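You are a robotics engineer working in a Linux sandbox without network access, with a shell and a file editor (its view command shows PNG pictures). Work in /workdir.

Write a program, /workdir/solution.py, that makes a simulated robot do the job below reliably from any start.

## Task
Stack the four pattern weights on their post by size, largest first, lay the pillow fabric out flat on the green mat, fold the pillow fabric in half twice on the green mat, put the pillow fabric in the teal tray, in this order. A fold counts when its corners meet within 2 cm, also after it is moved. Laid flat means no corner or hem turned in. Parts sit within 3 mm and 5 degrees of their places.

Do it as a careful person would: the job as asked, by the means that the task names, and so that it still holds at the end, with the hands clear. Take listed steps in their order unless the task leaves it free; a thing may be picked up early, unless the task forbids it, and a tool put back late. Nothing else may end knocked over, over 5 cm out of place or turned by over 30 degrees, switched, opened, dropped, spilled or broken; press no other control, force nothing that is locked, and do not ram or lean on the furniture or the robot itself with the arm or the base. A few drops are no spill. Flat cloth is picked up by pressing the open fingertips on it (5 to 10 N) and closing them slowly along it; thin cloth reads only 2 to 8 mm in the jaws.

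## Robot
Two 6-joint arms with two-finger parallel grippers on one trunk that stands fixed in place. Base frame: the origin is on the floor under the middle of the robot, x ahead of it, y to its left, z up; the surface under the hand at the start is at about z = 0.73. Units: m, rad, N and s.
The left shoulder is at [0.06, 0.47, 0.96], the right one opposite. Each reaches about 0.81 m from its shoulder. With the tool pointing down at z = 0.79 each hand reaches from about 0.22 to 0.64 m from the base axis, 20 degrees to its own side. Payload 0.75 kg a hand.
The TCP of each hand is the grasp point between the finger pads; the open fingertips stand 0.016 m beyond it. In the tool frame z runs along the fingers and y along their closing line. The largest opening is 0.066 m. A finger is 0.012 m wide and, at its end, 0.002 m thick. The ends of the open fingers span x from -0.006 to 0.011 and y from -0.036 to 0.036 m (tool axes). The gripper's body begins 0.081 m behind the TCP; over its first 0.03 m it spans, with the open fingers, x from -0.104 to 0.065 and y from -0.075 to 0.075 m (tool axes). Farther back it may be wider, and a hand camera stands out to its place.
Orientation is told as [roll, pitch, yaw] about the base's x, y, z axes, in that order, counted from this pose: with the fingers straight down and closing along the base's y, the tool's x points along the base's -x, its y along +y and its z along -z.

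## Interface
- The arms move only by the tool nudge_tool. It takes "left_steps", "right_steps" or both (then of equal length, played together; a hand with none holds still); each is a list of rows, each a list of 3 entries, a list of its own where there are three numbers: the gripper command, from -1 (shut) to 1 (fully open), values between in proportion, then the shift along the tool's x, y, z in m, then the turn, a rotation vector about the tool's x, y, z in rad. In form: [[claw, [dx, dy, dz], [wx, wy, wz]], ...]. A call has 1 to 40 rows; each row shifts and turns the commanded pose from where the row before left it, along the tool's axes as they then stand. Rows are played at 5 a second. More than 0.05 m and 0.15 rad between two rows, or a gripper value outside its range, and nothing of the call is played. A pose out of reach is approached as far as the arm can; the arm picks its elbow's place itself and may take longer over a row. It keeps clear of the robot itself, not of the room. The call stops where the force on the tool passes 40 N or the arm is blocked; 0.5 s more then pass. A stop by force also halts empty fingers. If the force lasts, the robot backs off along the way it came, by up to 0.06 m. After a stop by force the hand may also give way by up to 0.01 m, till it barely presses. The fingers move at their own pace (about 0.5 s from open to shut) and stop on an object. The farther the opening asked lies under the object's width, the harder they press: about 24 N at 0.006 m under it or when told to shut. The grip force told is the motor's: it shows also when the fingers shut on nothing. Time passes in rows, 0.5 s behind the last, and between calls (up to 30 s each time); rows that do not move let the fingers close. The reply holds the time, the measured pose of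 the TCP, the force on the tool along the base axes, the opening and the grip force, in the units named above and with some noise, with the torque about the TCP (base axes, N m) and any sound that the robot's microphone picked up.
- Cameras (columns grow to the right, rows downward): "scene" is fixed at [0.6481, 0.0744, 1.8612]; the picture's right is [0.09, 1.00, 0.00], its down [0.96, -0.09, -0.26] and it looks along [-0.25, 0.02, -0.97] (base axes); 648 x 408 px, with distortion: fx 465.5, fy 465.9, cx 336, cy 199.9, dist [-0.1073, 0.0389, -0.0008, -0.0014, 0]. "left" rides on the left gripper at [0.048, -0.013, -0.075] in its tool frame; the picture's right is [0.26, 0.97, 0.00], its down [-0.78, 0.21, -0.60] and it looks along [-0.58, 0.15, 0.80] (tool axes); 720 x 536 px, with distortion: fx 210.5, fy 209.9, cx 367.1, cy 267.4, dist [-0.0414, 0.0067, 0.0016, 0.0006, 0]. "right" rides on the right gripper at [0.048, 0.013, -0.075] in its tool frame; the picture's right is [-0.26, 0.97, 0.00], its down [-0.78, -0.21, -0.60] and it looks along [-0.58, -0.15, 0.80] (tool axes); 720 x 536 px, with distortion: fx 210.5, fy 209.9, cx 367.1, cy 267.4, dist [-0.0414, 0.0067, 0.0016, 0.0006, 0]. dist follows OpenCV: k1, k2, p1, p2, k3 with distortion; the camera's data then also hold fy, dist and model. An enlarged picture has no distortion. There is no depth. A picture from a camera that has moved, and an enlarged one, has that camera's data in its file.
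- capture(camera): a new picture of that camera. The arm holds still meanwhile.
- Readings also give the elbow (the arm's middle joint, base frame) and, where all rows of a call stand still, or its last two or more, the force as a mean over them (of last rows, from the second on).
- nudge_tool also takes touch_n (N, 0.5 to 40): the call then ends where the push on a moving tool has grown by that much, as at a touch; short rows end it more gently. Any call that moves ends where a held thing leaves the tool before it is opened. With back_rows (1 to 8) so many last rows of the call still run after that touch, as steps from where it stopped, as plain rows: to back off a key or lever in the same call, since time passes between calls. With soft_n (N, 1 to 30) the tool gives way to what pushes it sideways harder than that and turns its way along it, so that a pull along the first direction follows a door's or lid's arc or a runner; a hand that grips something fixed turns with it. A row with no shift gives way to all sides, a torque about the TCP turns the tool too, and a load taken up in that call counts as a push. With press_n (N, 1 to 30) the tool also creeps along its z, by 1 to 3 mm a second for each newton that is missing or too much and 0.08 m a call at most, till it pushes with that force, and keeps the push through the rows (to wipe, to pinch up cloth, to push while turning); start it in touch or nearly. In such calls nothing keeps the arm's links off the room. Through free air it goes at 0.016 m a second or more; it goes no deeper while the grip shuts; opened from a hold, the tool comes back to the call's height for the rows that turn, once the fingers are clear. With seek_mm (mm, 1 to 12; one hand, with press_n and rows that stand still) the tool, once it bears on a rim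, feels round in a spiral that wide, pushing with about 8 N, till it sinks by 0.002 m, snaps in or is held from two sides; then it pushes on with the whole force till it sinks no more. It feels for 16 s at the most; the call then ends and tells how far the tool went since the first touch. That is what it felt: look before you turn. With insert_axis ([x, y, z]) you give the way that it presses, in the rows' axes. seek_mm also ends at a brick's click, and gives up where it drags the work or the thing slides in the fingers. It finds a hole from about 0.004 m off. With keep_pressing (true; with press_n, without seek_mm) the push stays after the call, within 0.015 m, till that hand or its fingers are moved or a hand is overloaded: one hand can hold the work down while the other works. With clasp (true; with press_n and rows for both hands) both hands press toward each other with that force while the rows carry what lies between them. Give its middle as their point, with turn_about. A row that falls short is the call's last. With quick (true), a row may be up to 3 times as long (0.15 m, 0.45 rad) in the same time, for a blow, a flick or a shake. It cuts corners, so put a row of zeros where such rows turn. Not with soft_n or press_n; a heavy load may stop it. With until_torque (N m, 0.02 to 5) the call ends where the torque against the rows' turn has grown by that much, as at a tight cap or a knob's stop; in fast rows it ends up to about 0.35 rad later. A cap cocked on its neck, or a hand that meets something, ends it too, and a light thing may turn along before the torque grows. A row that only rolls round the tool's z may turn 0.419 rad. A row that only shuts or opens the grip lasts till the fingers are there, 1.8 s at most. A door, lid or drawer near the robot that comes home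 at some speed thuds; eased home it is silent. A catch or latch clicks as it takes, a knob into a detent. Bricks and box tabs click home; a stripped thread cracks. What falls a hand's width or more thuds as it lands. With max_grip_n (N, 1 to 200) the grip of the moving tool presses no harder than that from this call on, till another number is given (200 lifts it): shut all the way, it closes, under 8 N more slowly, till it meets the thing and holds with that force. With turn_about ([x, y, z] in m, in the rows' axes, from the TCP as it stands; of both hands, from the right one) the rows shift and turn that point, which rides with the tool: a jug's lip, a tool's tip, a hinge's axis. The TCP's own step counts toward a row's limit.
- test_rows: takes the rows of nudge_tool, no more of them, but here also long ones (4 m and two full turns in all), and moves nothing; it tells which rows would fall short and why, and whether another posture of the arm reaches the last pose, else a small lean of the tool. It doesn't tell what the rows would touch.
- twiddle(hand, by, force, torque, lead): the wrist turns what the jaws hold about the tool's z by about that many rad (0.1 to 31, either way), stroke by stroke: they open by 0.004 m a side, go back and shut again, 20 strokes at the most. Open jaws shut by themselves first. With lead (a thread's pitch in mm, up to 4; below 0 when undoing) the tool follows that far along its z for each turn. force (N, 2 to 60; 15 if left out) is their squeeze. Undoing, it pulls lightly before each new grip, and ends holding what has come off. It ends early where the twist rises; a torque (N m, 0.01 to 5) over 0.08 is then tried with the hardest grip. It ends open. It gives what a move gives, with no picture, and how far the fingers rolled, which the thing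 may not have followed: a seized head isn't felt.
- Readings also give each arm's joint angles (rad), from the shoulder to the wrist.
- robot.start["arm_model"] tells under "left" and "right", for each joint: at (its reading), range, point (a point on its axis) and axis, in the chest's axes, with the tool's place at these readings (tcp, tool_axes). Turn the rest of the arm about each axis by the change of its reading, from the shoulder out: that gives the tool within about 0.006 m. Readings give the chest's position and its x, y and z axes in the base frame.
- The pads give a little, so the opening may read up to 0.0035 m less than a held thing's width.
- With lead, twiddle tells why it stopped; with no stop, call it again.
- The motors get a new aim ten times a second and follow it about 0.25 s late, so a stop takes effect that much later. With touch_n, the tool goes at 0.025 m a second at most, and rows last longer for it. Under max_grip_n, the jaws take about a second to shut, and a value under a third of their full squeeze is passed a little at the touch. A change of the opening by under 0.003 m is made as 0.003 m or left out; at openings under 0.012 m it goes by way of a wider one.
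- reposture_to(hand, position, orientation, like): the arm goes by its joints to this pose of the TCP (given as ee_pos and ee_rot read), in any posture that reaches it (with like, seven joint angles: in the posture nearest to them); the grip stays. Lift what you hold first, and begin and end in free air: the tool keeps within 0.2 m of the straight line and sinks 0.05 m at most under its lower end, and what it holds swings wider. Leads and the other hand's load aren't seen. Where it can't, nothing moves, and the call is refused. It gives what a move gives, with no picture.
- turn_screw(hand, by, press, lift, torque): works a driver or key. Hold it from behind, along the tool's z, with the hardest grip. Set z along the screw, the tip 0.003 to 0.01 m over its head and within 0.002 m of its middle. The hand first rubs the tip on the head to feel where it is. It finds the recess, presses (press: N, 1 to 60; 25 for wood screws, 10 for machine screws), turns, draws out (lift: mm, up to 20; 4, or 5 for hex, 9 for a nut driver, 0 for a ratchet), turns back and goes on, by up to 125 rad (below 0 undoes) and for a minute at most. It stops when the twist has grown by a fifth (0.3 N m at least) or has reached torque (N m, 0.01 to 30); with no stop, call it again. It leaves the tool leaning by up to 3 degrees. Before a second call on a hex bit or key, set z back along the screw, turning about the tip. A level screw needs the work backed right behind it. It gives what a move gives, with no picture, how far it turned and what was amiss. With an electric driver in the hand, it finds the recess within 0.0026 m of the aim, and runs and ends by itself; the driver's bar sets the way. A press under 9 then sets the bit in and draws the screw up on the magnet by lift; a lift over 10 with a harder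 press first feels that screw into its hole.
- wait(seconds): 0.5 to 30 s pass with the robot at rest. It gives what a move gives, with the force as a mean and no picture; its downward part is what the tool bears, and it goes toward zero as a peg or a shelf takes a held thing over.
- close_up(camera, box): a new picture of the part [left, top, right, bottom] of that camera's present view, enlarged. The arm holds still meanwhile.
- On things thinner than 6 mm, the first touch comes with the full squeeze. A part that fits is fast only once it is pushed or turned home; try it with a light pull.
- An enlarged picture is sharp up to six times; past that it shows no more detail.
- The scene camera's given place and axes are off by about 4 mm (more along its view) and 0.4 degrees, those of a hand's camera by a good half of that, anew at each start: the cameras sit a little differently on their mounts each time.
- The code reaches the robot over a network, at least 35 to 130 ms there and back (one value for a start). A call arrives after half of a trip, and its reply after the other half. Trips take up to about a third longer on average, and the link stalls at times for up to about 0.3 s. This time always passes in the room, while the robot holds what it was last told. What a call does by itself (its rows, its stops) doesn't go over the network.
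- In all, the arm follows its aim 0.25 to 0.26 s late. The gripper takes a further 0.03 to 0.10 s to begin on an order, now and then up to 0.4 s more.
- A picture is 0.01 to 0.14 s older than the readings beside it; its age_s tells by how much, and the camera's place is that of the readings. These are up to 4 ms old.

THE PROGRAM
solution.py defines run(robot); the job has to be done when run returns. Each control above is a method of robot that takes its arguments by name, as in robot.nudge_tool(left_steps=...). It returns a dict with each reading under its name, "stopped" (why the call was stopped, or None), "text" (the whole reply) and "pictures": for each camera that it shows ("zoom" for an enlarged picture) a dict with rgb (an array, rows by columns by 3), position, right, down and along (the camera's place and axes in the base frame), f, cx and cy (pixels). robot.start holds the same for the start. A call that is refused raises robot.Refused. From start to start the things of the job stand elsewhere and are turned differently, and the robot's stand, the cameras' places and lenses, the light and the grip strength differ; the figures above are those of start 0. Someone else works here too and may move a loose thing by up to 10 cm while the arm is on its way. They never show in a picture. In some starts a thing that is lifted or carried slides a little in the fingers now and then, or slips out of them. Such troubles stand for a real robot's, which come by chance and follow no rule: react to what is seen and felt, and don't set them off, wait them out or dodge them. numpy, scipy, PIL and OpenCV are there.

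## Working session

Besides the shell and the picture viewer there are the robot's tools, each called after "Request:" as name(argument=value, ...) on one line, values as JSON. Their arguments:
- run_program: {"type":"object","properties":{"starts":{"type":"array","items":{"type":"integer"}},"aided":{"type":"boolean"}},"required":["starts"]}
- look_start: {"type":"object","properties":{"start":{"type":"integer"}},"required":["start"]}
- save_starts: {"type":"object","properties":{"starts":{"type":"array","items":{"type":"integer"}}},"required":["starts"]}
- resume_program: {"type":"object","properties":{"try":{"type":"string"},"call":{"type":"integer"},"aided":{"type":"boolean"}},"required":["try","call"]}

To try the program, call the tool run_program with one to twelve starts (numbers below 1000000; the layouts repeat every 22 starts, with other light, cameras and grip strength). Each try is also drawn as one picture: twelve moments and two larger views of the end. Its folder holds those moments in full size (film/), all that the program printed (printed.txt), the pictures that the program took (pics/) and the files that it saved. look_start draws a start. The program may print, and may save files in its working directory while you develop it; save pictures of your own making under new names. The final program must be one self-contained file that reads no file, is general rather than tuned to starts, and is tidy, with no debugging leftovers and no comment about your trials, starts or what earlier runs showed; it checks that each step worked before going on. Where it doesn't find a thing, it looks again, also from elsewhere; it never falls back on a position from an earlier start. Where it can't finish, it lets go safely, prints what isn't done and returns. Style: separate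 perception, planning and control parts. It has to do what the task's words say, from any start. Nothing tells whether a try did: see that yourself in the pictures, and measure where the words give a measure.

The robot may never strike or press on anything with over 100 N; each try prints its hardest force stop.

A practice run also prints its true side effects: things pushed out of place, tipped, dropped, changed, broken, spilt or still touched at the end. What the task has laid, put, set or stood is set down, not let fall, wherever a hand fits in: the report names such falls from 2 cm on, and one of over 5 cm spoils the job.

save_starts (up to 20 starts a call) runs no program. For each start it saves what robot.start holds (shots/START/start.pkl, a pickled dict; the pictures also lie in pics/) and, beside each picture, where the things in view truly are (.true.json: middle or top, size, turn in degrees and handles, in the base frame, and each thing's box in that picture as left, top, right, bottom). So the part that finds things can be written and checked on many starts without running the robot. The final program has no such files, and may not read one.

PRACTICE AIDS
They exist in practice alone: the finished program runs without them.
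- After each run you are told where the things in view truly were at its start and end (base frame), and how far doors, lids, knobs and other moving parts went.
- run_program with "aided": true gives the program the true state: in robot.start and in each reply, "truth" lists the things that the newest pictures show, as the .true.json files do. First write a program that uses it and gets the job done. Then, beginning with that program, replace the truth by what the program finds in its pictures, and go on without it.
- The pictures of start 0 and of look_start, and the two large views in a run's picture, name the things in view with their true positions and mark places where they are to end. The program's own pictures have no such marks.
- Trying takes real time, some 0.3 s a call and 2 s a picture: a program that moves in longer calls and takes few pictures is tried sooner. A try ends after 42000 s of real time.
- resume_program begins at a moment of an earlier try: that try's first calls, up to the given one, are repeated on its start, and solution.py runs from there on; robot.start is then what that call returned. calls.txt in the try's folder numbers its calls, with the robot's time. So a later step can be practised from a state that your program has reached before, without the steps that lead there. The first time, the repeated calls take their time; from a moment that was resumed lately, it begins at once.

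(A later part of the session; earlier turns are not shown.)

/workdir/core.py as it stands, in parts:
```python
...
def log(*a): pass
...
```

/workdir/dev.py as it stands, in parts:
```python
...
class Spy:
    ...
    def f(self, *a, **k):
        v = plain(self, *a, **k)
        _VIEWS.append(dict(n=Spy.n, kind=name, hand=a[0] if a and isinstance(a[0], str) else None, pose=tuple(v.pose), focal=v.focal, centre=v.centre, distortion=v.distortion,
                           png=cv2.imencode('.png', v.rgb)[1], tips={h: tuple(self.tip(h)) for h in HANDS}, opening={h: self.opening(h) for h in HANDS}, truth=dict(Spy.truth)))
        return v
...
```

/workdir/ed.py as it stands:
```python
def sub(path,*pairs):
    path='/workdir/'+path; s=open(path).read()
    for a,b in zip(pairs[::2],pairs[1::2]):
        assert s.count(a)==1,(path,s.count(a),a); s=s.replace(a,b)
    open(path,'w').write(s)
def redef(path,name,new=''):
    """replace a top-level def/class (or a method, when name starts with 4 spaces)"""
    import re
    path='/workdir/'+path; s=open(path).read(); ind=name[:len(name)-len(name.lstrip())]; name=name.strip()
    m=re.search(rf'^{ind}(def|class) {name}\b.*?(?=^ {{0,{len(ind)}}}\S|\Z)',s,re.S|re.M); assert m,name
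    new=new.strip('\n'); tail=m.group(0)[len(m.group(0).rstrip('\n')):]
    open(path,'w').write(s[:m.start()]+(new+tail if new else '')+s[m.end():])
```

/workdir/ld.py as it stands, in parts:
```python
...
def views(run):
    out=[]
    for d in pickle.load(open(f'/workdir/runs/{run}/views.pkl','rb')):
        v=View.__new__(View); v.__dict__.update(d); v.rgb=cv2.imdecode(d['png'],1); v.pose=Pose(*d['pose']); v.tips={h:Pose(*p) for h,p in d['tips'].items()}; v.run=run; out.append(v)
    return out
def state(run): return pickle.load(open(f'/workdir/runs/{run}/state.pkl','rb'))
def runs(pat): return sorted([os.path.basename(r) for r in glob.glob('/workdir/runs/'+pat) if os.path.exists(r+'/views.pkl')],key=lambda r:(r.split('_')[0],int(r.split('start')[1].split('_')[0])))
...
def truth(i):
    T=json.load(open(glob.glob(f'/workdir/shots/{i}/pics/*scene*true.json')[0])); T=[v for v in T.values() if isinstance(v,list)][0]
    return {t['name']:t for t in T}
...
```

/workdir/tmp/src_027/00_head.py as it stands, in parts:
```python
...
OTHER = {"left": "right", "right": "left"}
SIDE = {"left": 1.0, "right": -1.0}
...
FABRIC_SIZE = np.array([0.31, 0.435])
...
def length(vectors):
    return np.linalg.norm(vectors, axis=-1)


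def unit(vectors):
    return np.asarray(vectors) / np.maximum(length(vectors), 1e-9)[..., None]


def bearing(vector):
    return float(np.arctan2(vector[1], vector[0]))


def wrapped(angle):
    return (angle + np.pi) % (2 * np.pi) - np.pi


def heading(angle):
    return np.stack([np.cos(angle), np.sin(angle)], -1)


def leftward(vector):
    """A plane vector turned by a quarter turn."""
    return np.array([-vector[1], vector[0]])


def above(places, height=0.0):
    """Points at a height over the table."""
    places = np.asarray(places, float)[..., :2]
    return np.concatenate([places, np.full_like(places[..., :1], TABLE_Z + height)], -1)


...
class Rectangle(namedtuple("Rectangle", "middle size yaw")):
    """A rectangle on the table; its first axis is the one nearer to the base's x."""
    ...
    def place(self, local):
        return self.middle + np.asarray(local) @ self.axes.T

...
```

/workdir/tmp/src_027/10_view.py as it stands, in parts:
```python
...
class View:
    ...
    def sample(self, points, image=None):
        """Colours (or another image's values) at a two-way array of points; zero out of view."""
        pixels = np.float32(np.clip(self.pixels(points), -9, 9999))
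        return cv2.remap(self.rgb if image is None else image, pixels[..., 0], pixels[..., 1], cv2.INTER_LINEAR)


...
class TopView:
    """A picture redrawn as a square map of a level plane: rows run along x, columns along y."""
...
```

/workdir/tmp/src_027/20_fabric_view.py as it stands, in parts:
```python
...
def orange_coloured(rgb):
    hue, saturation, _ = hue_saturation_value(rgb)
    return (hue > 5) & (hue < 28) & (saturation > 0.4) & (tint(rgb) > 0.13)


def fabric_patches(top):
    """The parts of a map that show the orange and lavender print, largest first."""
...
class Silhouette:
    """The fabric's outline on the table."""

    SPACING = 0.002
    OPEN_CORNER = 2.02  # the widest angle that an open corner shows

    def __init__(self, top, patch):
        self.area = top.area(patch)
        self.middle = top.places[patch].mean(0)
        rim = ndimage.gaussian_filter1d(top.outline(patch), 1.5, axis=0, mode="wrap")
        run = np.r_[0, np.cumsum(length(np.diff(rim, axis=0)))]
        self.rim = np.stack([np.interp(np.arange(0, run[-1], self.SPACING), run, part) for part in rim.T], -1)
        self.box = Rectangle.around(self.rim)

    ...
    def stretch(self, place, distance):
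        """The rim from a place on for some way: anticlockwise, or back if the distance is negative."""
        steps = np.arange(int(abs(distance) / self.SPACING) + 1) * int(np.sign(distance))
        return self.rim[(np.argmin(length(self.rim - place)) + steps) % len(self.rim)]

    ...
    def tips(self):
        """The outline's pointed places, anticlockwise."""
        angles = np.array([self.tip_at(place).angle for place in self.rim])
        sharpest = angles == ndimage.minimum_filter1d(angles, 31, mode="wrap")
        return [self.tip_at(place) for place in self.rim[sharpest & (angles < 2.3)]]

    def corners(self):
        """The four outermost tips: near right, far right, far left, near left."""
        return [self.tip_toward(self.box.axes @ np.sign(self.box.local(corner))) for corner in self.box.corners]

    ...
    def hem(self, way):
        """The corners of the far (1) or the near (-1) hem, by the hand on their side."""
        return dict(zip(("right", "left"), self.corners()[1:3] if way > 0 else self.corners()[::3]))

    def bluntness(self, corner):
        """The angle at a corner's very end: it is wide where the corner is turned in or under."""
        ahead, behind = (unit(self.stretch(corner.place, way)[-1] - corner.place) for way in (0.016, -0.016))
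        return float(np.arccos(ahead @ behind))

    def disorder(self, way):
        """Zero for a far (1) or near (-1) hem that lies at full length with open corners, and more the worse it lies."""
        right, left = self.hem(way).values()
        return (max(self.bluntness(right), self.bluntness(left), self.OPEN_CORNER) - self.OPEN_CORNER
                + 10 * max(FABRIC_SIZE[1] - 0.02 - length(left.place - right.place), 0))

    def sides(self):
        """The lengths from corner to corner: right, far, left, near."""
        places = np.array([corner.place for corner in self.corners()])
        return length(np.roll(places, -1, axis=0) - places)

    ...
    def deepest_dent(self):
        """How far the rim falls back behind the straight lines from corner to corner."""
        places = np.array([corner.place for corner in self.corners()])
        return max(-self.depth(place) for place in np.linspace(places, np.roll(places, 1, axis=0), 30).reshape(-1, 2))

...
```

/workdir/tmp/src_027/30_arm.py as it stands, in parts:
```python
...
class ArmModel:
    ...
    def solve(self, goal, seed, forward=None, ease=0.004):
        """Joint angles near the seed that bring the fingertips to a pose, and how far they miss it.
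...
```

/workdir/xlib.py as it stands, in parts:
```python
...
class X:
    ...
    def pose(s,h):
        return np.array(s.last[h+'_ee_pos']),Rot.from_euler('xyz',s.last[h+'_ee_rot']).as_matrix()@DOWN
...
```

View /workdir/tmp/a.png

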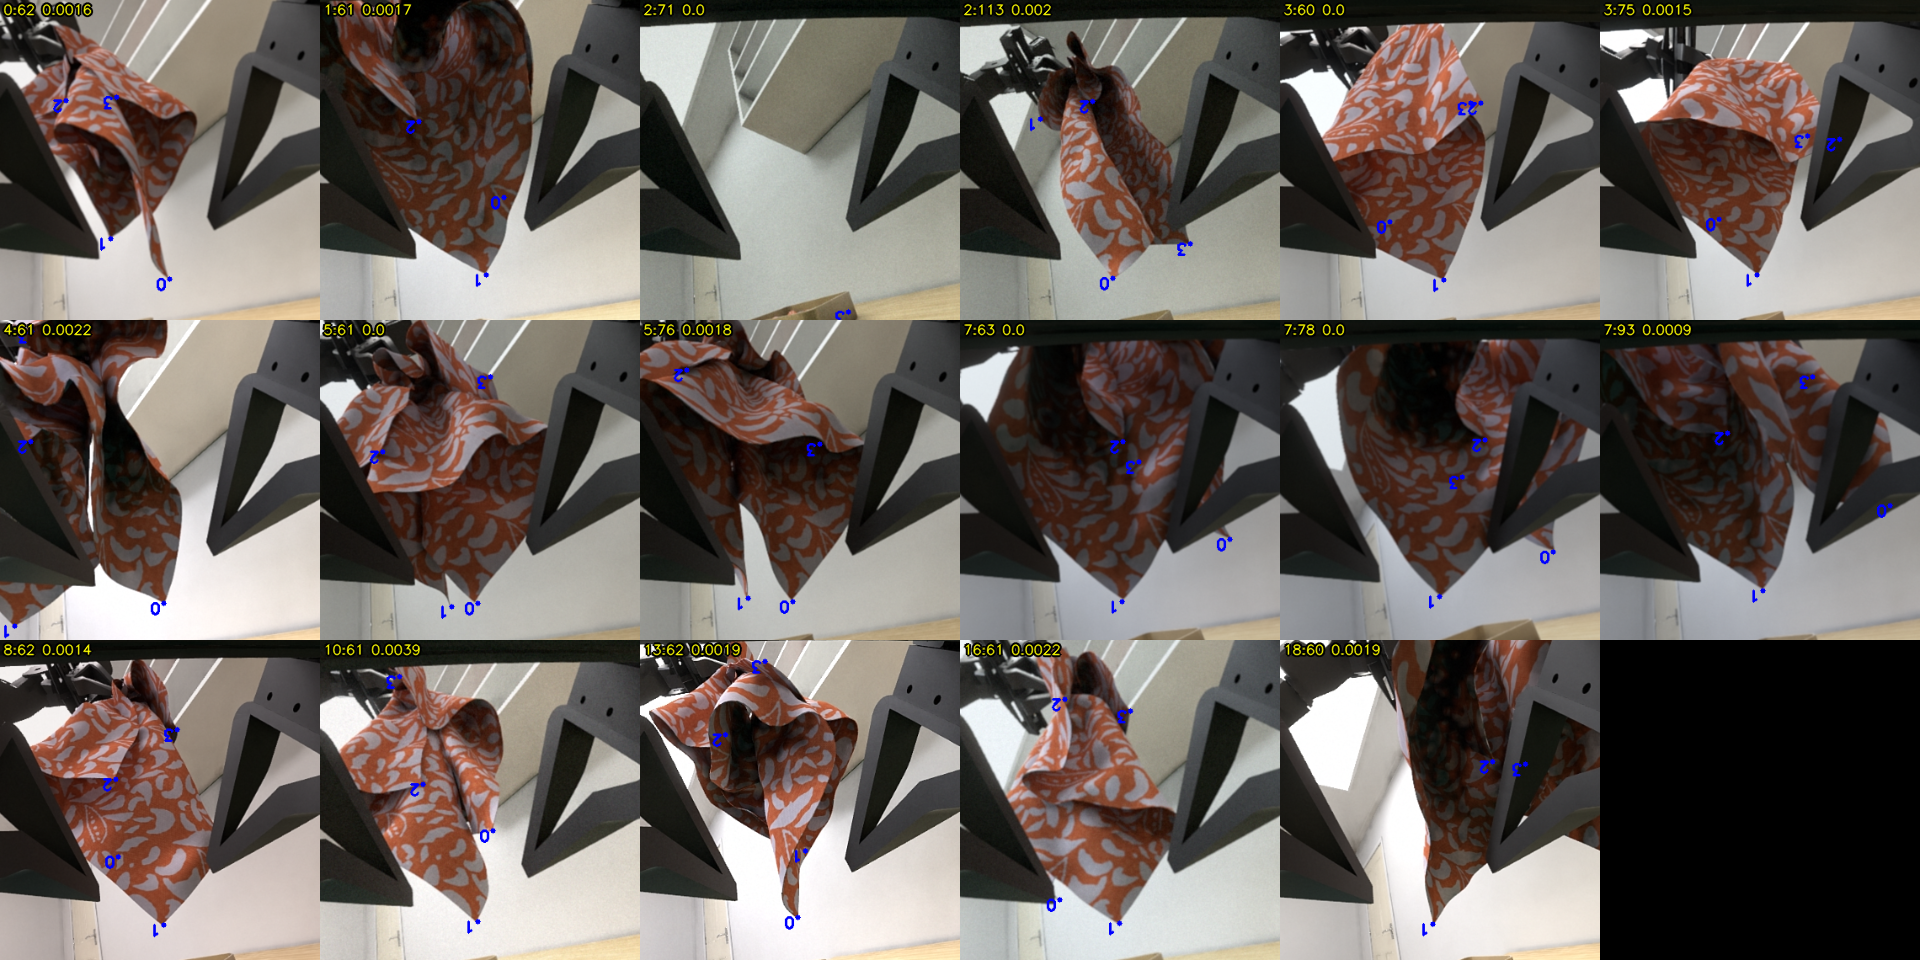

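```bash
cd /workdir && cat ed.py && cat src/60_calib.py | sed -n 1,20p && sed -n 1,18p src/65_weights.py && sed -n 70,119p src/15_things.py && sed -n 92,129p src/30_arm.py && cat tmp/mock.py tmp/m1.py
```

```text
def sub(path,*pairs):
    path='/workdir/'+path; s=open(path).read()
    for a,b in zip(pairs[::2],pairs[1::2]):
        assert s.count(a)==1,(path,s.count(a),a); s=s.replace(a,b)
    open(path,'w').write(s)
def redef(path,name,new=''):
    """replace a top-level def/class (or a method, when name starts with 4 spaces)"""
    import re
    path='/workdir/'+path; s=open(path).read(); ind=name[:len(name)-len(name.lstrip())]; name=name.strip()
    m=re.search(rf'^{ind}(def|class) {name}\b.*?(?=^ {{0,{len(ind)}}}\S|\Z)',s,re.S|re.M); assert m,name
    new=new.strip('\n'); tail=m.group(0)[len(m.group(0).rstrip('\n')):]
    open(path,'w').write(s[:m.start()]+(new+tail if new else '')+s[m.end():])
# ============================================================================= job

def park(rig, hands=HANDS):
    """Take the hands up and to the sides, out of the scene camera's view of the table."""
    for _ in range(3):
        paths = {}
        for hand in hands:
            arm, now = rig.arms[hand], rig.goal(hand)
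            facing = heading(-SIDE[hand] * 1.2)
            end = Pose(above(arm.shoulder[:2] + 0.27 * facing, 0.27), hand_axes(facing))
            halfway = blend(now, end, 0.3)
            paths[hand] = [Pose(np.r_[halfway.point[:2], max(halfway.point[2], TABLE_Z + 0.18)], halfway.axes), end]
        if rig.move(paths, speed=0.23):
            return
    raise StepFailed("an arm is held up")


def calibrate(rig):
    """Find the mat, and correct the scene camera and both arms against its grid."""
    park(rig)
def survey(rig, table):
    """Find the post, the trays and the basket, or see where they have got to."""
    for _ in range(3):
        view = rig.scene_view()
        table.see_post(view)
        guesses = {name: (vessel.outline.middle, 0.12) for name, vessel in table.vessels.items()}
        if len(guesses) < len(VESSELS):
            fabric = fabric_extent(view)
            guesses = {"teal tray": (teal_patch(view), 0.08), "basket": (fabric and fabric.middle, 0.08),
                       "weight tray": (table.post, 0.35)}
        for name, (near, spread) in guesses.items():
            if near is not None:
                table.see_vessel(view, name, near, spread)
        if table.post is not None and len(table.vessels) == len(VESSELS):
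            return
    raise StepFailed("the post, the trays and the basket are not all to be seen")


VESSELS = {"teal tray": Vessel((0.197, 0.257), 0.003, 0.04, 0.004),
           "basket": Vessel((0.215, 0.195), 0.005, 0.06, 0.005),
           "weight tray": Vessel((0.17, 0.15), 0.01, 0.012, 0.007)}


class Table:
    """Where things were last seen."""

    def __init__(self, mat):
        self.mat = mat
        self.post = None
        self.weights = {}
        self.vessels = {}

    @property
    def obstacles(self):
        post = [Obstacle(Rectangle(self.post, np.full(2, width), 0.0), height)
                for width, height in ((0.95 * POST_BASE_DIAMETER, POST_BASE_HEIGHT), (0.05, POST_HEIGHT))]
        return list(self.vessels.values()) + post

    def vessel_at(self, place):
        return next((name for name, vessel in self.vessels.items() if vessel.outline.depth(place) > 0), None)

    def floor_at(self, place):
        name = self.vessel_at(place)
        return VESSELS[name].floor if name else 0.0

    def see_post(self, view):
        near, spread = (self.mat.middle, 0.55) if self.post is None else (self.post, 0.2)
        seen = find_post(view, near, spread, 0.002)
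        self.post = self.post if seen is None else seen

    def see_vessel(self, view, name, near, spread=0.12):
        kind = VESSELS[name]
        rim, score = find_rim(view, near, spread, kind.rim_size, kind.height)
        log(name, rim.middle, round(score, 2), off_truth(name, rim.middle))  #dev
        if score > 0.4:
            self.vessels[name] = Obstacle(rim.grown(kind.wall / 2), kind.height)
        return score > 0.4

    def see_weight(self, view, diameter, near, spread, step=0.0007):
        """Look for a loose weight, in its tray or on the table."""
        middle, score = find_weight(view, diameter, near, spread, self.floor_at(near), step)
        middle, score = find_weight(view, diameter, middle, 0.015, self.floor_at(middle), step)
        log('weight', diameter, middle, round(score, 2), off_truth(diameter, middle))  #dev
        if score > 0.66:
            self.weights[diameter] = middle
        return score > 0.66


    def overreach(self, point, axes):
        """By how much the wrist would have to go beyond its reach."""
        lowest = self.limits[1, 1] - 0.025
        stretched = [(lowest, bend) for bend in np.linspace(1.7, 0.7, 6)] + [(lowest - k / 6, 0.7) for k in range(1, 8)]
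        tips = [self.tip_pose(np.array([bearing(self.outward(point)), lift, bend, 0, 0.5, 0])) for lift, bend in stretched]
        farthest = np.array([tip.point - self.hand_length * tip.axes[:, 2] for tip in tips]) - self.shoulder
        wrist = point - self.hand_length * axes[..., 2] - self.shoulder
        return length(wrist[..., :2]) - np.interp(wrist[..., 2], farthest[:, 2], length(farthest[:, :2]))

    def within(self, place, radius):
        """A place, drawn in toward the shoulder if it lies farther out than a radius."""
        return self.shoulder[:2] + self.outward(place) * min(radius, length(place[:2] - self.shoulder[:2]))

    def outward(self, place):
        return unit(np.asarray(place)[:2] - self.shoulder[:2])


def plan_leg(arms, angles, goals, stride):
    """Rows of joint angles that lead arms straight to their goals, in step.

    The rows lie closer together where the big joints would turn too fast to keep up with each other."""
    legs = [(arm.tip_pose(start), goal) for arm, start, goal in zip(arms, angles, goals)]
    count = max(max(length(end.point - begin.point) / stride, length(turn_vector(begin.axes.T @ end.axes)) / 0.125, 1)
                for begin, end in legs)
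    rows = [angles]
    for share in np.linspace(0, 1, int(count + 1.95))[1:]:
        rows.append([arm.solve(blend(*leg, share), seed)[0] for arm, leg, seed in zip(arms, legs, rows[-1])])
    clock = np.r_[0, np.cumsum(np.maximum(np.abs(np.diff(rows, axis=0))[..., :3].max((1, 2)) / 0.14, 1))]
    return interp1d(clock, rows, axis=0)(np.linspace(0, clock[-1], int(clock[-1] + 1.8))[1:])


def hand_axes(facing, lean=0.0, toward=None):
    """Tool axes for a hand that points down, its camera looking along `facing` and its jaws across
    that; the fingers then lean by an angle toward `toward` (by default, the way that it faces)."""
    toward = facing if toward is None else toward
    return turn(-lean * np.r_[leftward(unit(toward)), 0]) @ turn(bearing(facing) * UP) @ TOOL_DOWN


# usage: exec'd after solution.py is built; runs chain functions on a rig that obeys perfectly
import sys,os,pickle; sys.path.insert(0,'/workdir'); os.chdir('/workdir/tmp')
import solution as S
from solution import *
def make(run='024_start8',n=40):
    d=pickle.load(open(f'/workdir/runs/{run}/state.pkl','rb')); st=d['start']
    for p in st['pictures'].values(): p['rgb']=np.zeros(p['rgb'],np.uint8)
    class R:
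        start=st; Refused=Exception
    rig=Rig(R); rig.__dict__.update(pickle.loads(d['states'][n])); rig.command={h:Pose(*p) for h,p in rig.command.items()}
    for h in HANDS: rig.arms[h].errors=d['errors'][h]
    rig.scene.pose=Pose(*d['scene']); KEEP.update(d['keep'])
    V=[]
    for x in pickle.load(open(f'/workdir/runs/{run}/views.pkl','rb')):
        v=View.__new__(View); v.__dict__.update(x); v.rgb=cv2.imdecode(x['png'],1); v.pose=Pose(*x['pose']); V.append(v)
    rig.angles=lambda h: rig.aim[h]; rig.anchor=lambda h,a: rig.aim.__setitem__(h,a) or True; rig.push=lambda h: 8.; rig.rows=0
    def play(commands,jaws,jaw_rows=None,**o):
        rig.jaws.update(jaws); rig.rows+=len(next(iter(commands.values()))); return True
    rig.play=play
    plain=rig.move
    def move(paths,*a,**k):
        r=plain(paths,*a,**k)
        for h,p in paths.items():
            p=p if isinstance(p,Pose) else p[-1]; e=length(rig.goal(h).point-p.point)
            if e>0.003: print('  miss',h,round(e,3),p.point)
        return r
    rig.move=move
    rig.hand_view=lambda h,a=None: [v for v in V if v.hand==h][3]
    rig.scene_view=lambda a=None: [v for v in V if v.hand is None][0]
    table=Table(Rectangle(*KEEP['mat'])); Spy.truth=V[3].truth; survey(rig,table)
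    return rig,table,V
def sil(poly):
    top=TopView.__new__(TopView); top.step=0.001; top.origin=np.array([0.1,-0.5]); top.places=top.origin+top.step*np.moveaxis(np.mgrid[:1000,:1000],0,-1)
    m=np.zeros((1000,1000),np.uint8); cv2.fillPoly(m,[np.int32((np.array(poly)-top.origin)[:,::-1]*1000)],1); return Silhouette(top,m>0)
exec(open('/workdir/tmp/mock.py').read())
for mover in HANDS:
    rig,table,V=make(); spot=plan_spot(table); b=table.vessels['basket'].outline; keeper=OTHER[mover]; s=SIDE[mover]
    seq=[]
    def look(rig,table):
        if seq: return seq.pop(0)
        if rig.jaws[mover]<0.01: return sil(spot.corners)
        p=rig.goal(keeper).point[:2]; return sil([p,p+[0,s*0.34],p+[-0.26,s*0.24]])
    S.look_at_fabric=look
    S.hanging_tip=lambda v,r,h: rig.goal(mover).point-np.array([0.01,0.02,0.33 if s>0 else 0.49]); rig.opening=lambda h:0.0017
    pf=rig.follow
    def follow(tracks,*a,**k):
        for h,t in tracks.items():
            t=np.vstack([rig.aim[h],t])
            if np.abs(t[:,4]).min()<0.25 or np.abs(np.diff(t,axis=0)).max()>0.35: print('  sing',h,len(t),t[0].round(2),t[-1].round(2),np.abs(t[:,4]).min().round(2),np.abs(np.diff(t,axis=0)).max(0).round(2),[f.name for f in traceback.extract_stack()][1:-3])
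        return pf(tracks,*a,**k)
    rig.follow=follow
    park(rig); seen=sil(b.grown(-0.02).corners if s>0 else table.mat.grown(-0.1).corners); h,tip=plan_heap_grip(rig.arms,table,seen,[]); print(h,tip)
    unfurl(rig,table,spot,mover,tip); print(rig.rows/5); park(rig)
    fold_lengthwise(rig,table,sil(spot.corners)); park(rig)
    strip=Rectangle(spot.place((-0.06,0)),np.array([0.155,0.435]),spot.yaw); seq.append(sil(Rectangle(np.array([strip.middle[0],s*0.06]),np.array([0.155,0.22]),spot.yaw).corners)); pk=seq[0]
    fold_across(rig,table,sil(strip.corners),mover); park(rig); put_in_tray(rig,table,pk,-s); print(rig.rows/5)
```

```bash
cd /workdir && python - <<'E'
from ed import *
redef('src/20_fabric_view.py','hanging_tip','''
# The lowest point of hanging fabric, and the bearing along which the fabric lies flat just above it.
HangingTip = namedtuple("HangingTip", "point plane")


def hanging_tip(views, region, heights):
    """The lowest tip of fabric that hangs over a region, between two heights, as all the pictures
    allow it; None if none hangs there."""
    step = 0.003
    local = np.array(list(product(*(np.arange(-half, half + step / 2, step) for half in region.size / 2))))
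    points = np.array([above(region.place(local), height) for height in np.arange(*heights, step)])
    masks = [cv2.erode(cv2.dilate(255 * np.uint8(orange_coloured(view.rgb)), np.ones((13, 13))), np.ones((9, 9)))
             for view in views]
    filled = np.all([view.sample(points, mask) > 127 for view, mask in zip(views, masks)], axis=0)
    levels = np.nonzero(filled.any(1))[0]
    levels = max(np.split(levels, 1 + np.nonzero(np.diff(levels) * step > 0.025)[0]), key=len)
    if len(levels) * step < 0.015:
        return None
    lowest, body = points[levels[0]][filled[levels[0]]][0], points[filled]
    end = body[(length(body - lowest) < 0.05) & (body[:, 2] < lowest[2] + 0.023), :2]
    middle = body[length(body - lowest) < 0.025, :2].mean(0)
    sights = np.array([bearing(middle - view.pose.point[:2]) for view in views])
    widths = np.ptp(end @ leftward(heading(sights).T), axis=0)
    planes = np.linspace(0, np.pi, 36, endpoint=False)
    misfit = length(0.004 + 0.044 * np.abs(np.sin(planes[:, None] - sights)) - widths)
    if len(views) > 1: print(np.degrees(sights - region.yaw).round(), (1000 * widths).round(), round(np.degrees(wrapped(2 * (planes[np.argmin(misfit)] - region.yaw)) / 2)))  #tmp
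    return HangingTip(np.r_[middle, lowest[2]], planes[np.argmin(misfit)])
''')
E
./mk.py >/dev/null; cat > tmp/hw.py <<'E'
import sys,re; sys.path.insert(0,'/workdir')
from ld import *
for r in runs(sys.argv[1]+'*'):
    V=[v for v in views(r) if v.n<125]
    for i in range(len(V)-2):
        T=V[i:i+3]
        if all(v.hand and v.focal[0]>215 and not np.any(v.distortion) for v in T):
            h=T[0].hand; top=T[0].tips[OTHER[h]].point; height=T[0].tips[h].point[2]-0.73-0.05
            region=Rectangle(top[:2],np.full(2,0.22),bearing(top[:2]-[0.06,0.47*SIDE[h]]))
            print(r,T[0].n,end=' '); 
            if hanging_tip(T,region,(max(height-0.06,0.08),height+0.05)) is None: print()
E
python tmp/hw.py 027
```

```text
027_start0 54 [-21.   9.  -8.] [4. 5. 3.] -8
027_start1 53 [-15.  10.  -4.] [42. 37. 37.] 52
027_start2 54 
027_start2 63 [-11.  10.  -2.] [18. 18. 18.] 18
027_start2 78 [-11.  11.  -1.] [15. 15. 15.] 2
027_start2 105 [-15.  23.   2.] [57. 48. 46.] 88
027_start3 52 [-12.  17.   1.] [44. 44. 42.] -73
027_start3 67 [-9. 22.  5.] [35. 43. 35.] -48
027_start4 53 [-21.   5.  -9.] [28. 23. 24.] 22
027_start5 53 [-16.  13.  -4.] [56. 46. 50.] 77
027_start5 68 [-15.  13.  -3.] [45. 49. 45.] -83
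027_start7 55 [-6. 19.  6.] [54. 48. 47.] -88
027_start7 70 [-1. 24. 11.] [55. 45. 48.] -88
027_start7 85 [-12.  11.  -1.] [37. 22. 25.] 33
027_start8 54 [-9. 21.  5.] [51. 53. 50.] -83
027_start10 53 [-16.  14.  -3.] [30. 41. 30.] -43
027_start13 54 [-10.  18.   3.] [ 9. 23. 11.] -8
027_start16 53 [-15.  15.  -1.] [43. 44. 42.] -73
027_start18 52 [ 3. 27. 15.] [34. 46. 40.] -43
```

```bash
cd /workdir && sed -i '/#tmp$/d' src/20_fabric_view.py && python - <<'E'
from ed import *
P='src/20_fabric_view.py'
sub(P,'''    OPEN_CORNER = 2.02  # the widest angle that an open corner shows
''','''    OPEN_CORNER = 0.026  # the most bluntness that an open corner shows
''')
redef(P,'    bluntness','''
    def bluntness(self, corner):
        """How broad a corner's very end is: a corner that is turned in or under ends in a straight edge."""
        end = self.rim[length(self.rim - corner.place) < 0.05] - corner.place
        ways = heading(bearing(self.box.axes @ np.sign(self.box.local(corner.place))) + np.linspace(-0.2, 0.2, 5))
        return max(np.ptp(end[end @ way > (end @ way).max() - 0.003] @ leftward(way)) for way in ways)
''')
redef(P,'    disorder','''
    def disorder(self, way):
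        """Zero for a far (1) or near (-1) hem that lies at full length with open corners, and more the worse it lies."""
        right, left = self.hem(way).values()
        return (max(self.bluntness(right), self.bluntness(left), self.OPEN_CORNER) - self.OPEN_CORNER
                + max(FABRIC_SIZE[1] - 0.02 - length(left.place - right.place), 0))
''')
E
./mk.py >/dev/null; cat > tmp/bl.py <<'E'
import sys; sys.path.insert(0,'/workdir')
from ld import *
for a in sys.argv[2:]:
    s,ns=a.split(':'); r=f'{sys.argv[1]}_start{s}'; mat=Rectangle(*state(r)['keep']['mat']); V={v.n:v for v in views(r)}
    for n in ns.split(','):
        v=V[int(n)]; f=v.truth['pillow fabric']; off=mat.middle-v.truth['green mat']['top'][:2]; C=np.array(f['own_corners'])[:,:2]+off
        t=TopView(v,mat.middle,0.33,0.001,0.003); S=Silhouette(t,fabric_patches(t)[0])
        print(s,n,round(S.area,4),sorted((int(np.argmin(length(C-c.place))),round(1000*S.bluntness(c))) for c in S.corners()),(1000*S.sides()).round(),round(1000*S.deepest_dent()))
E
python tmp/bl.py 027 0:95,127,168,252 13:96,145,178,276 4:95,138 18:104,224
```

```text
0 95 0.1309 [(0, 8), (1, 9), (2, 8), (3, 10)] [301. 435. 306. 403.] 15
0 127 0.1337 [(0, 9), (1, 11), (2, 10), (3, 23)] [307. 388. 308. 434.] 4
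0 168 0.1352 [(0, 8), (1, 34), (2, 8), (3, 34)] [308. 416. 314. 409.] 13
0 252 0.1344 [(0, 8), (1, 31), (2, 8), (3, 30)] [309. 411. 308. 408.] 11
13 96 0.1339 [(0, 9), (1, 32), (2, 8), (3, 10)] [299. 435. 304. 416.] 9
13 145 0.1315 [(0, 8), (1, 15), (2, 14), (3, 10)] [303. 384. 301. 431.] 5
13 178 0.1355 [(0, 8), (1, 31), (2, 11), (3, 10)] [308. 426. 305. 417.] 9
13 276 0.1329 [(0, 8), (1, 31), (2, 11), (3, 8)] [310. 393. 303. 421.] 5
4 95 0.1289 [(0, 10), (1, 33), (2, 11), (3, 13)] [297. 434. 291. 398.] 17
4 138 0.1308 [(0, 8), (1, 15), (2, 11), (3, 13)] [311. 386. 303. 436.] 5
18 104 0.1315 [(0, 10), (1, 9), (2, 15), (3, 23)] [279. 424. 302. 416.] 10
18 224 0.1339 [(0, 8), (1, 21), (2, 10), (3, 21)] [291. 430. 308. 423.] 9
```

```bash
cd /workdir && sed -n 40,90p src/10_view.py && cat > tmp/bl2.py <<'E'
import sys; sys.path.insert(0,'/workdir')
from ld import *
def patch(t,S,k):
    c=S.corners()[k]; hems=[]
    for way in (1,-1):
        r=S.stretch(c.place,way*0.07)[12:]; m=r.mean(0); d=unit(r[-1]-r[0]); hems.append((m,d))
    (m0,d0),(m1,d1)=hems; s=np.linalg.solve(np.c_[d0,-d1],m1-m0); o=m0+s[0]*d0
    D=np.array([d0,d1])[::1 if k%2 else -1]
    g=np.moveaxis(np.mgrid[4:50,4:50],0,-1)*0.001; p=o+g@D; q=np.float32((p-t.origin)/t.step)
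    L=np.log(np.float32(t.rgb)+12); f=cv2.GaussianBlur(L[...,2]-L[...,0],(0,0),1.5)
    return cv2.remap(f,q[...,1],q[...,0],1), length(o-c.place)
for a in sys.argv[2:]:
    s,ns=a.split(':'); r=f'{sys.argv[1]}_start{s}'; mat=Rectangle(*state(r)['keep']['mat']); V={v.n:v for v in views(r)}
    for n in ns.split(','):
        v=V[int(n)]; f=v.truth['pillow fabric']; off=mat.middle-v.truth['green mat']['top'][:2]; C=np.array(f['own_corners'])[:,:2]+off
        t=TopView(v,mat.middle,0.33,0.001,0.003); S=Silhouette(t,fabric_patches(t)[0]); P=[patch(t,S,k) for k in range(4)]
        M=np.array([[cv2.matchTemplate(a[0],b[0][3:-3,3:-3],cv2.TM_CCOEFF_NORMED).max() if a is not b else 0 for a in P] for b in P])
        print(s,n,sorted((int(np.argmin(length(C-c.place))),round(1000*length(C-c.place).min()),round(float(M[k].max()),2),round(1000*P[k][1])) for k,c in enumerate(S.corners())))
E
python tmp/bl2.py 027 0:95,127,168,252 13:96,145,178,276 4:95,138 18:104,224 1:102,151,200 8:94,131,159 10:244
```

```text
        return [int(value) for value in (*low, *high)]

    def sample(self, points, image=None):
        """Colours (or another image's values) at a two-way array of points; zero out of view."""
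        pixels = np.float32(np.clip(self.pixels(points), -9, 9999))
        return cv2.remap(self.rgb if image is None else image, pixels[..., 0], pixels[..., 1], cv2.INTER_LINEAR)


def hit_level(origin, rays, height=0.0):
    """Where rays meet the level plane at a height over the table."""
    return origin[:2] + rays[:, :2] * ((TABLE_Z + height - origin[2]) / rays[:, 2:])


class TopView:
    """A picture redrawn as a square map of a level plane: rows run along x, columns along y."""

    def __init__(self, view, middle, reach, step, height=0.0):
        self.step = step
        self.origin = np.asarray(middle)[:2] - reach
        count = int(round(2 * reach / step)) + 1
        self.places = self.origin + step * np.moveaxis(np.mgrid[:count, :count], 0, -1)
        self.rgb = view.sample(above(self.places, height))

    def disc(self, diameter):
        width = 2 * int(round(diameter / self.step / 2)) + 1
        return cv2.getStructuringElement(cv2.MORPH_ELLIPSE, (width, width))

    def opened(self, mask, diameter):
        return cv2.morphologyEx(np.uint8(mask), cv2.MORPH_OPEN, self.disc(diameter)) > 0

    def closed(self, mask, diameter):
        return cv2.morphologyEx(np.uint8(mask), cv2.MORPH_CLOSE, self.disc(diameter)) > 0

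    def area(self, mask):
        return np.count_nonzero(mask) * self.step ** 2

    def patches(self, mask, least_area):
        """The mask's connected parts with their holes filled, largest first."""
        labels, _ = ndimage.label(mask)
        areas = np.bincount(labels.ravel())[1:] * self.step ** 2
        return [ndimage.binary_fill_holes(labels == k + 1) for k in np.argsort(-areas) if areas[k] >= least_area]

    def outline(self, mask):
        """Places along the rim of a patch, anticlockwise."""
        rims, _ = cv2.findContours(np.uint8(mask), cv2.RETR_EXTERNAL, cv2.CHAIN_APPROX_NONE)
        return self.origin + self.step * max(rims, key=len)[:, 0, ::-1]


def hue_saturation_value(rgb):
    """Hue in degrees; saturation and value from 0 to 1."""
    return cv2.split(cv2.cvtColor(cv2.GaussianBlur(np.float32(rgb) / 255, (0, 0), 1.0), cv2.COLOR_RGB2HSV))
0 95 [(0, 4, 0.95, 4), (1, 3, 0.91, 6), (2, 2, 0.98, 2), (3, 2, 0.98, 2)]
0 127 [(0, 1, 0.97, 4), (1, 3, 0.91, 7), (2, 2, 0.97, 1), (3, 29, 0.27, 10)]
0 168 [(0, 1, 0.9, 3), (1, 16, 0.92, 16), (2, 2, 0.92, 2), (3, 15, 0.95, 18)]
0 252 [(0, 3, 0.92, 5), (1, 16, 0.73, 13), (2, 2, 0.92, 3), (3, 13, 0.87, 15)]
13 96 [(0, 2, 0.93, 7), (1, 13, 0.82, 17), (2, 2, 0.97, 1), (3, 1, 0.97, 1)]
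13 145 [(0, 2, 0.91, 6), (1, 2, 0.92, 6), (2, 27, 0.41, 7), (3, 1, 0.64, 4)]
13 178 [(0, 4, 0.97, 2), (1, 14, 0.85, 17), (2, 3, 0.97, 4), (3, 1, 0.95, 2)]
13 276 [(0, 2, 0.92, 2), (1, 15, 0.9, 16), (2, 27, 0.41, 8), (3, 2, 0.93, 2)]
4 95 [(0, 2, 0.38, 11), (1, 17, 0.73, 15), (2, 7, 0.44, 3), (3, 2, 0.66, 1)]
4 138 [(0, 1, 0.91, 2), (1, 2, 0.92, 6), (2, 3, 0.8, 6), (3, 28, 0.33, 7)]
18 104 [(0, 2, 0.89, 5), (1, 2, 0.8, 6), (2, 15, 0.38, 5), (3, 2, 0.89, 8)]
18 224 [(0, 3, 0.93, 3), (1, 4, 0.66, 13), (2, 2, 0.97, 2), (3, 3, 0.97, 9)]
1 102 [(0, 12, 0.23, 3), (1, 3, 0.32, 20), (2, 65, 0.38, 6), (3, 1, 0.28, 7)]
1 151 [(0, 2, 0.92, 3), (1, 18, 0.35, 16), (2, 66, 0.32, 6), (3, 1, 0.92, 7)]
1 200 [(0, 7, 0.81, 10), (1, 24, 0.34, 13), (2, 23, 0.28, 6), (3, 1, 0.81, 7)]
8 94 [(0, 2, 0.77, 5), (1, 2, 0.79, 1), (2, 30, 0.32, 3), (3, 34, 0.36, 2)]
8 131 [(0, 1, 0.37, 5), (1, 2, 0.39, 15), (2, 29, 0.27, 2), (3, 43, 0.39, 4)]
8 159 [(0, 2, 0.31, 15), (1, 2, 0.21, 10), (2, 31, 0.2, 2), (3, 46, 0.38, 3)]
10 244 [(0, 2, 0.86, 6), (1, 26, 0.16, 2), (2, 1, 0.61, 2), (3, 2, 0.88, 1)]
```

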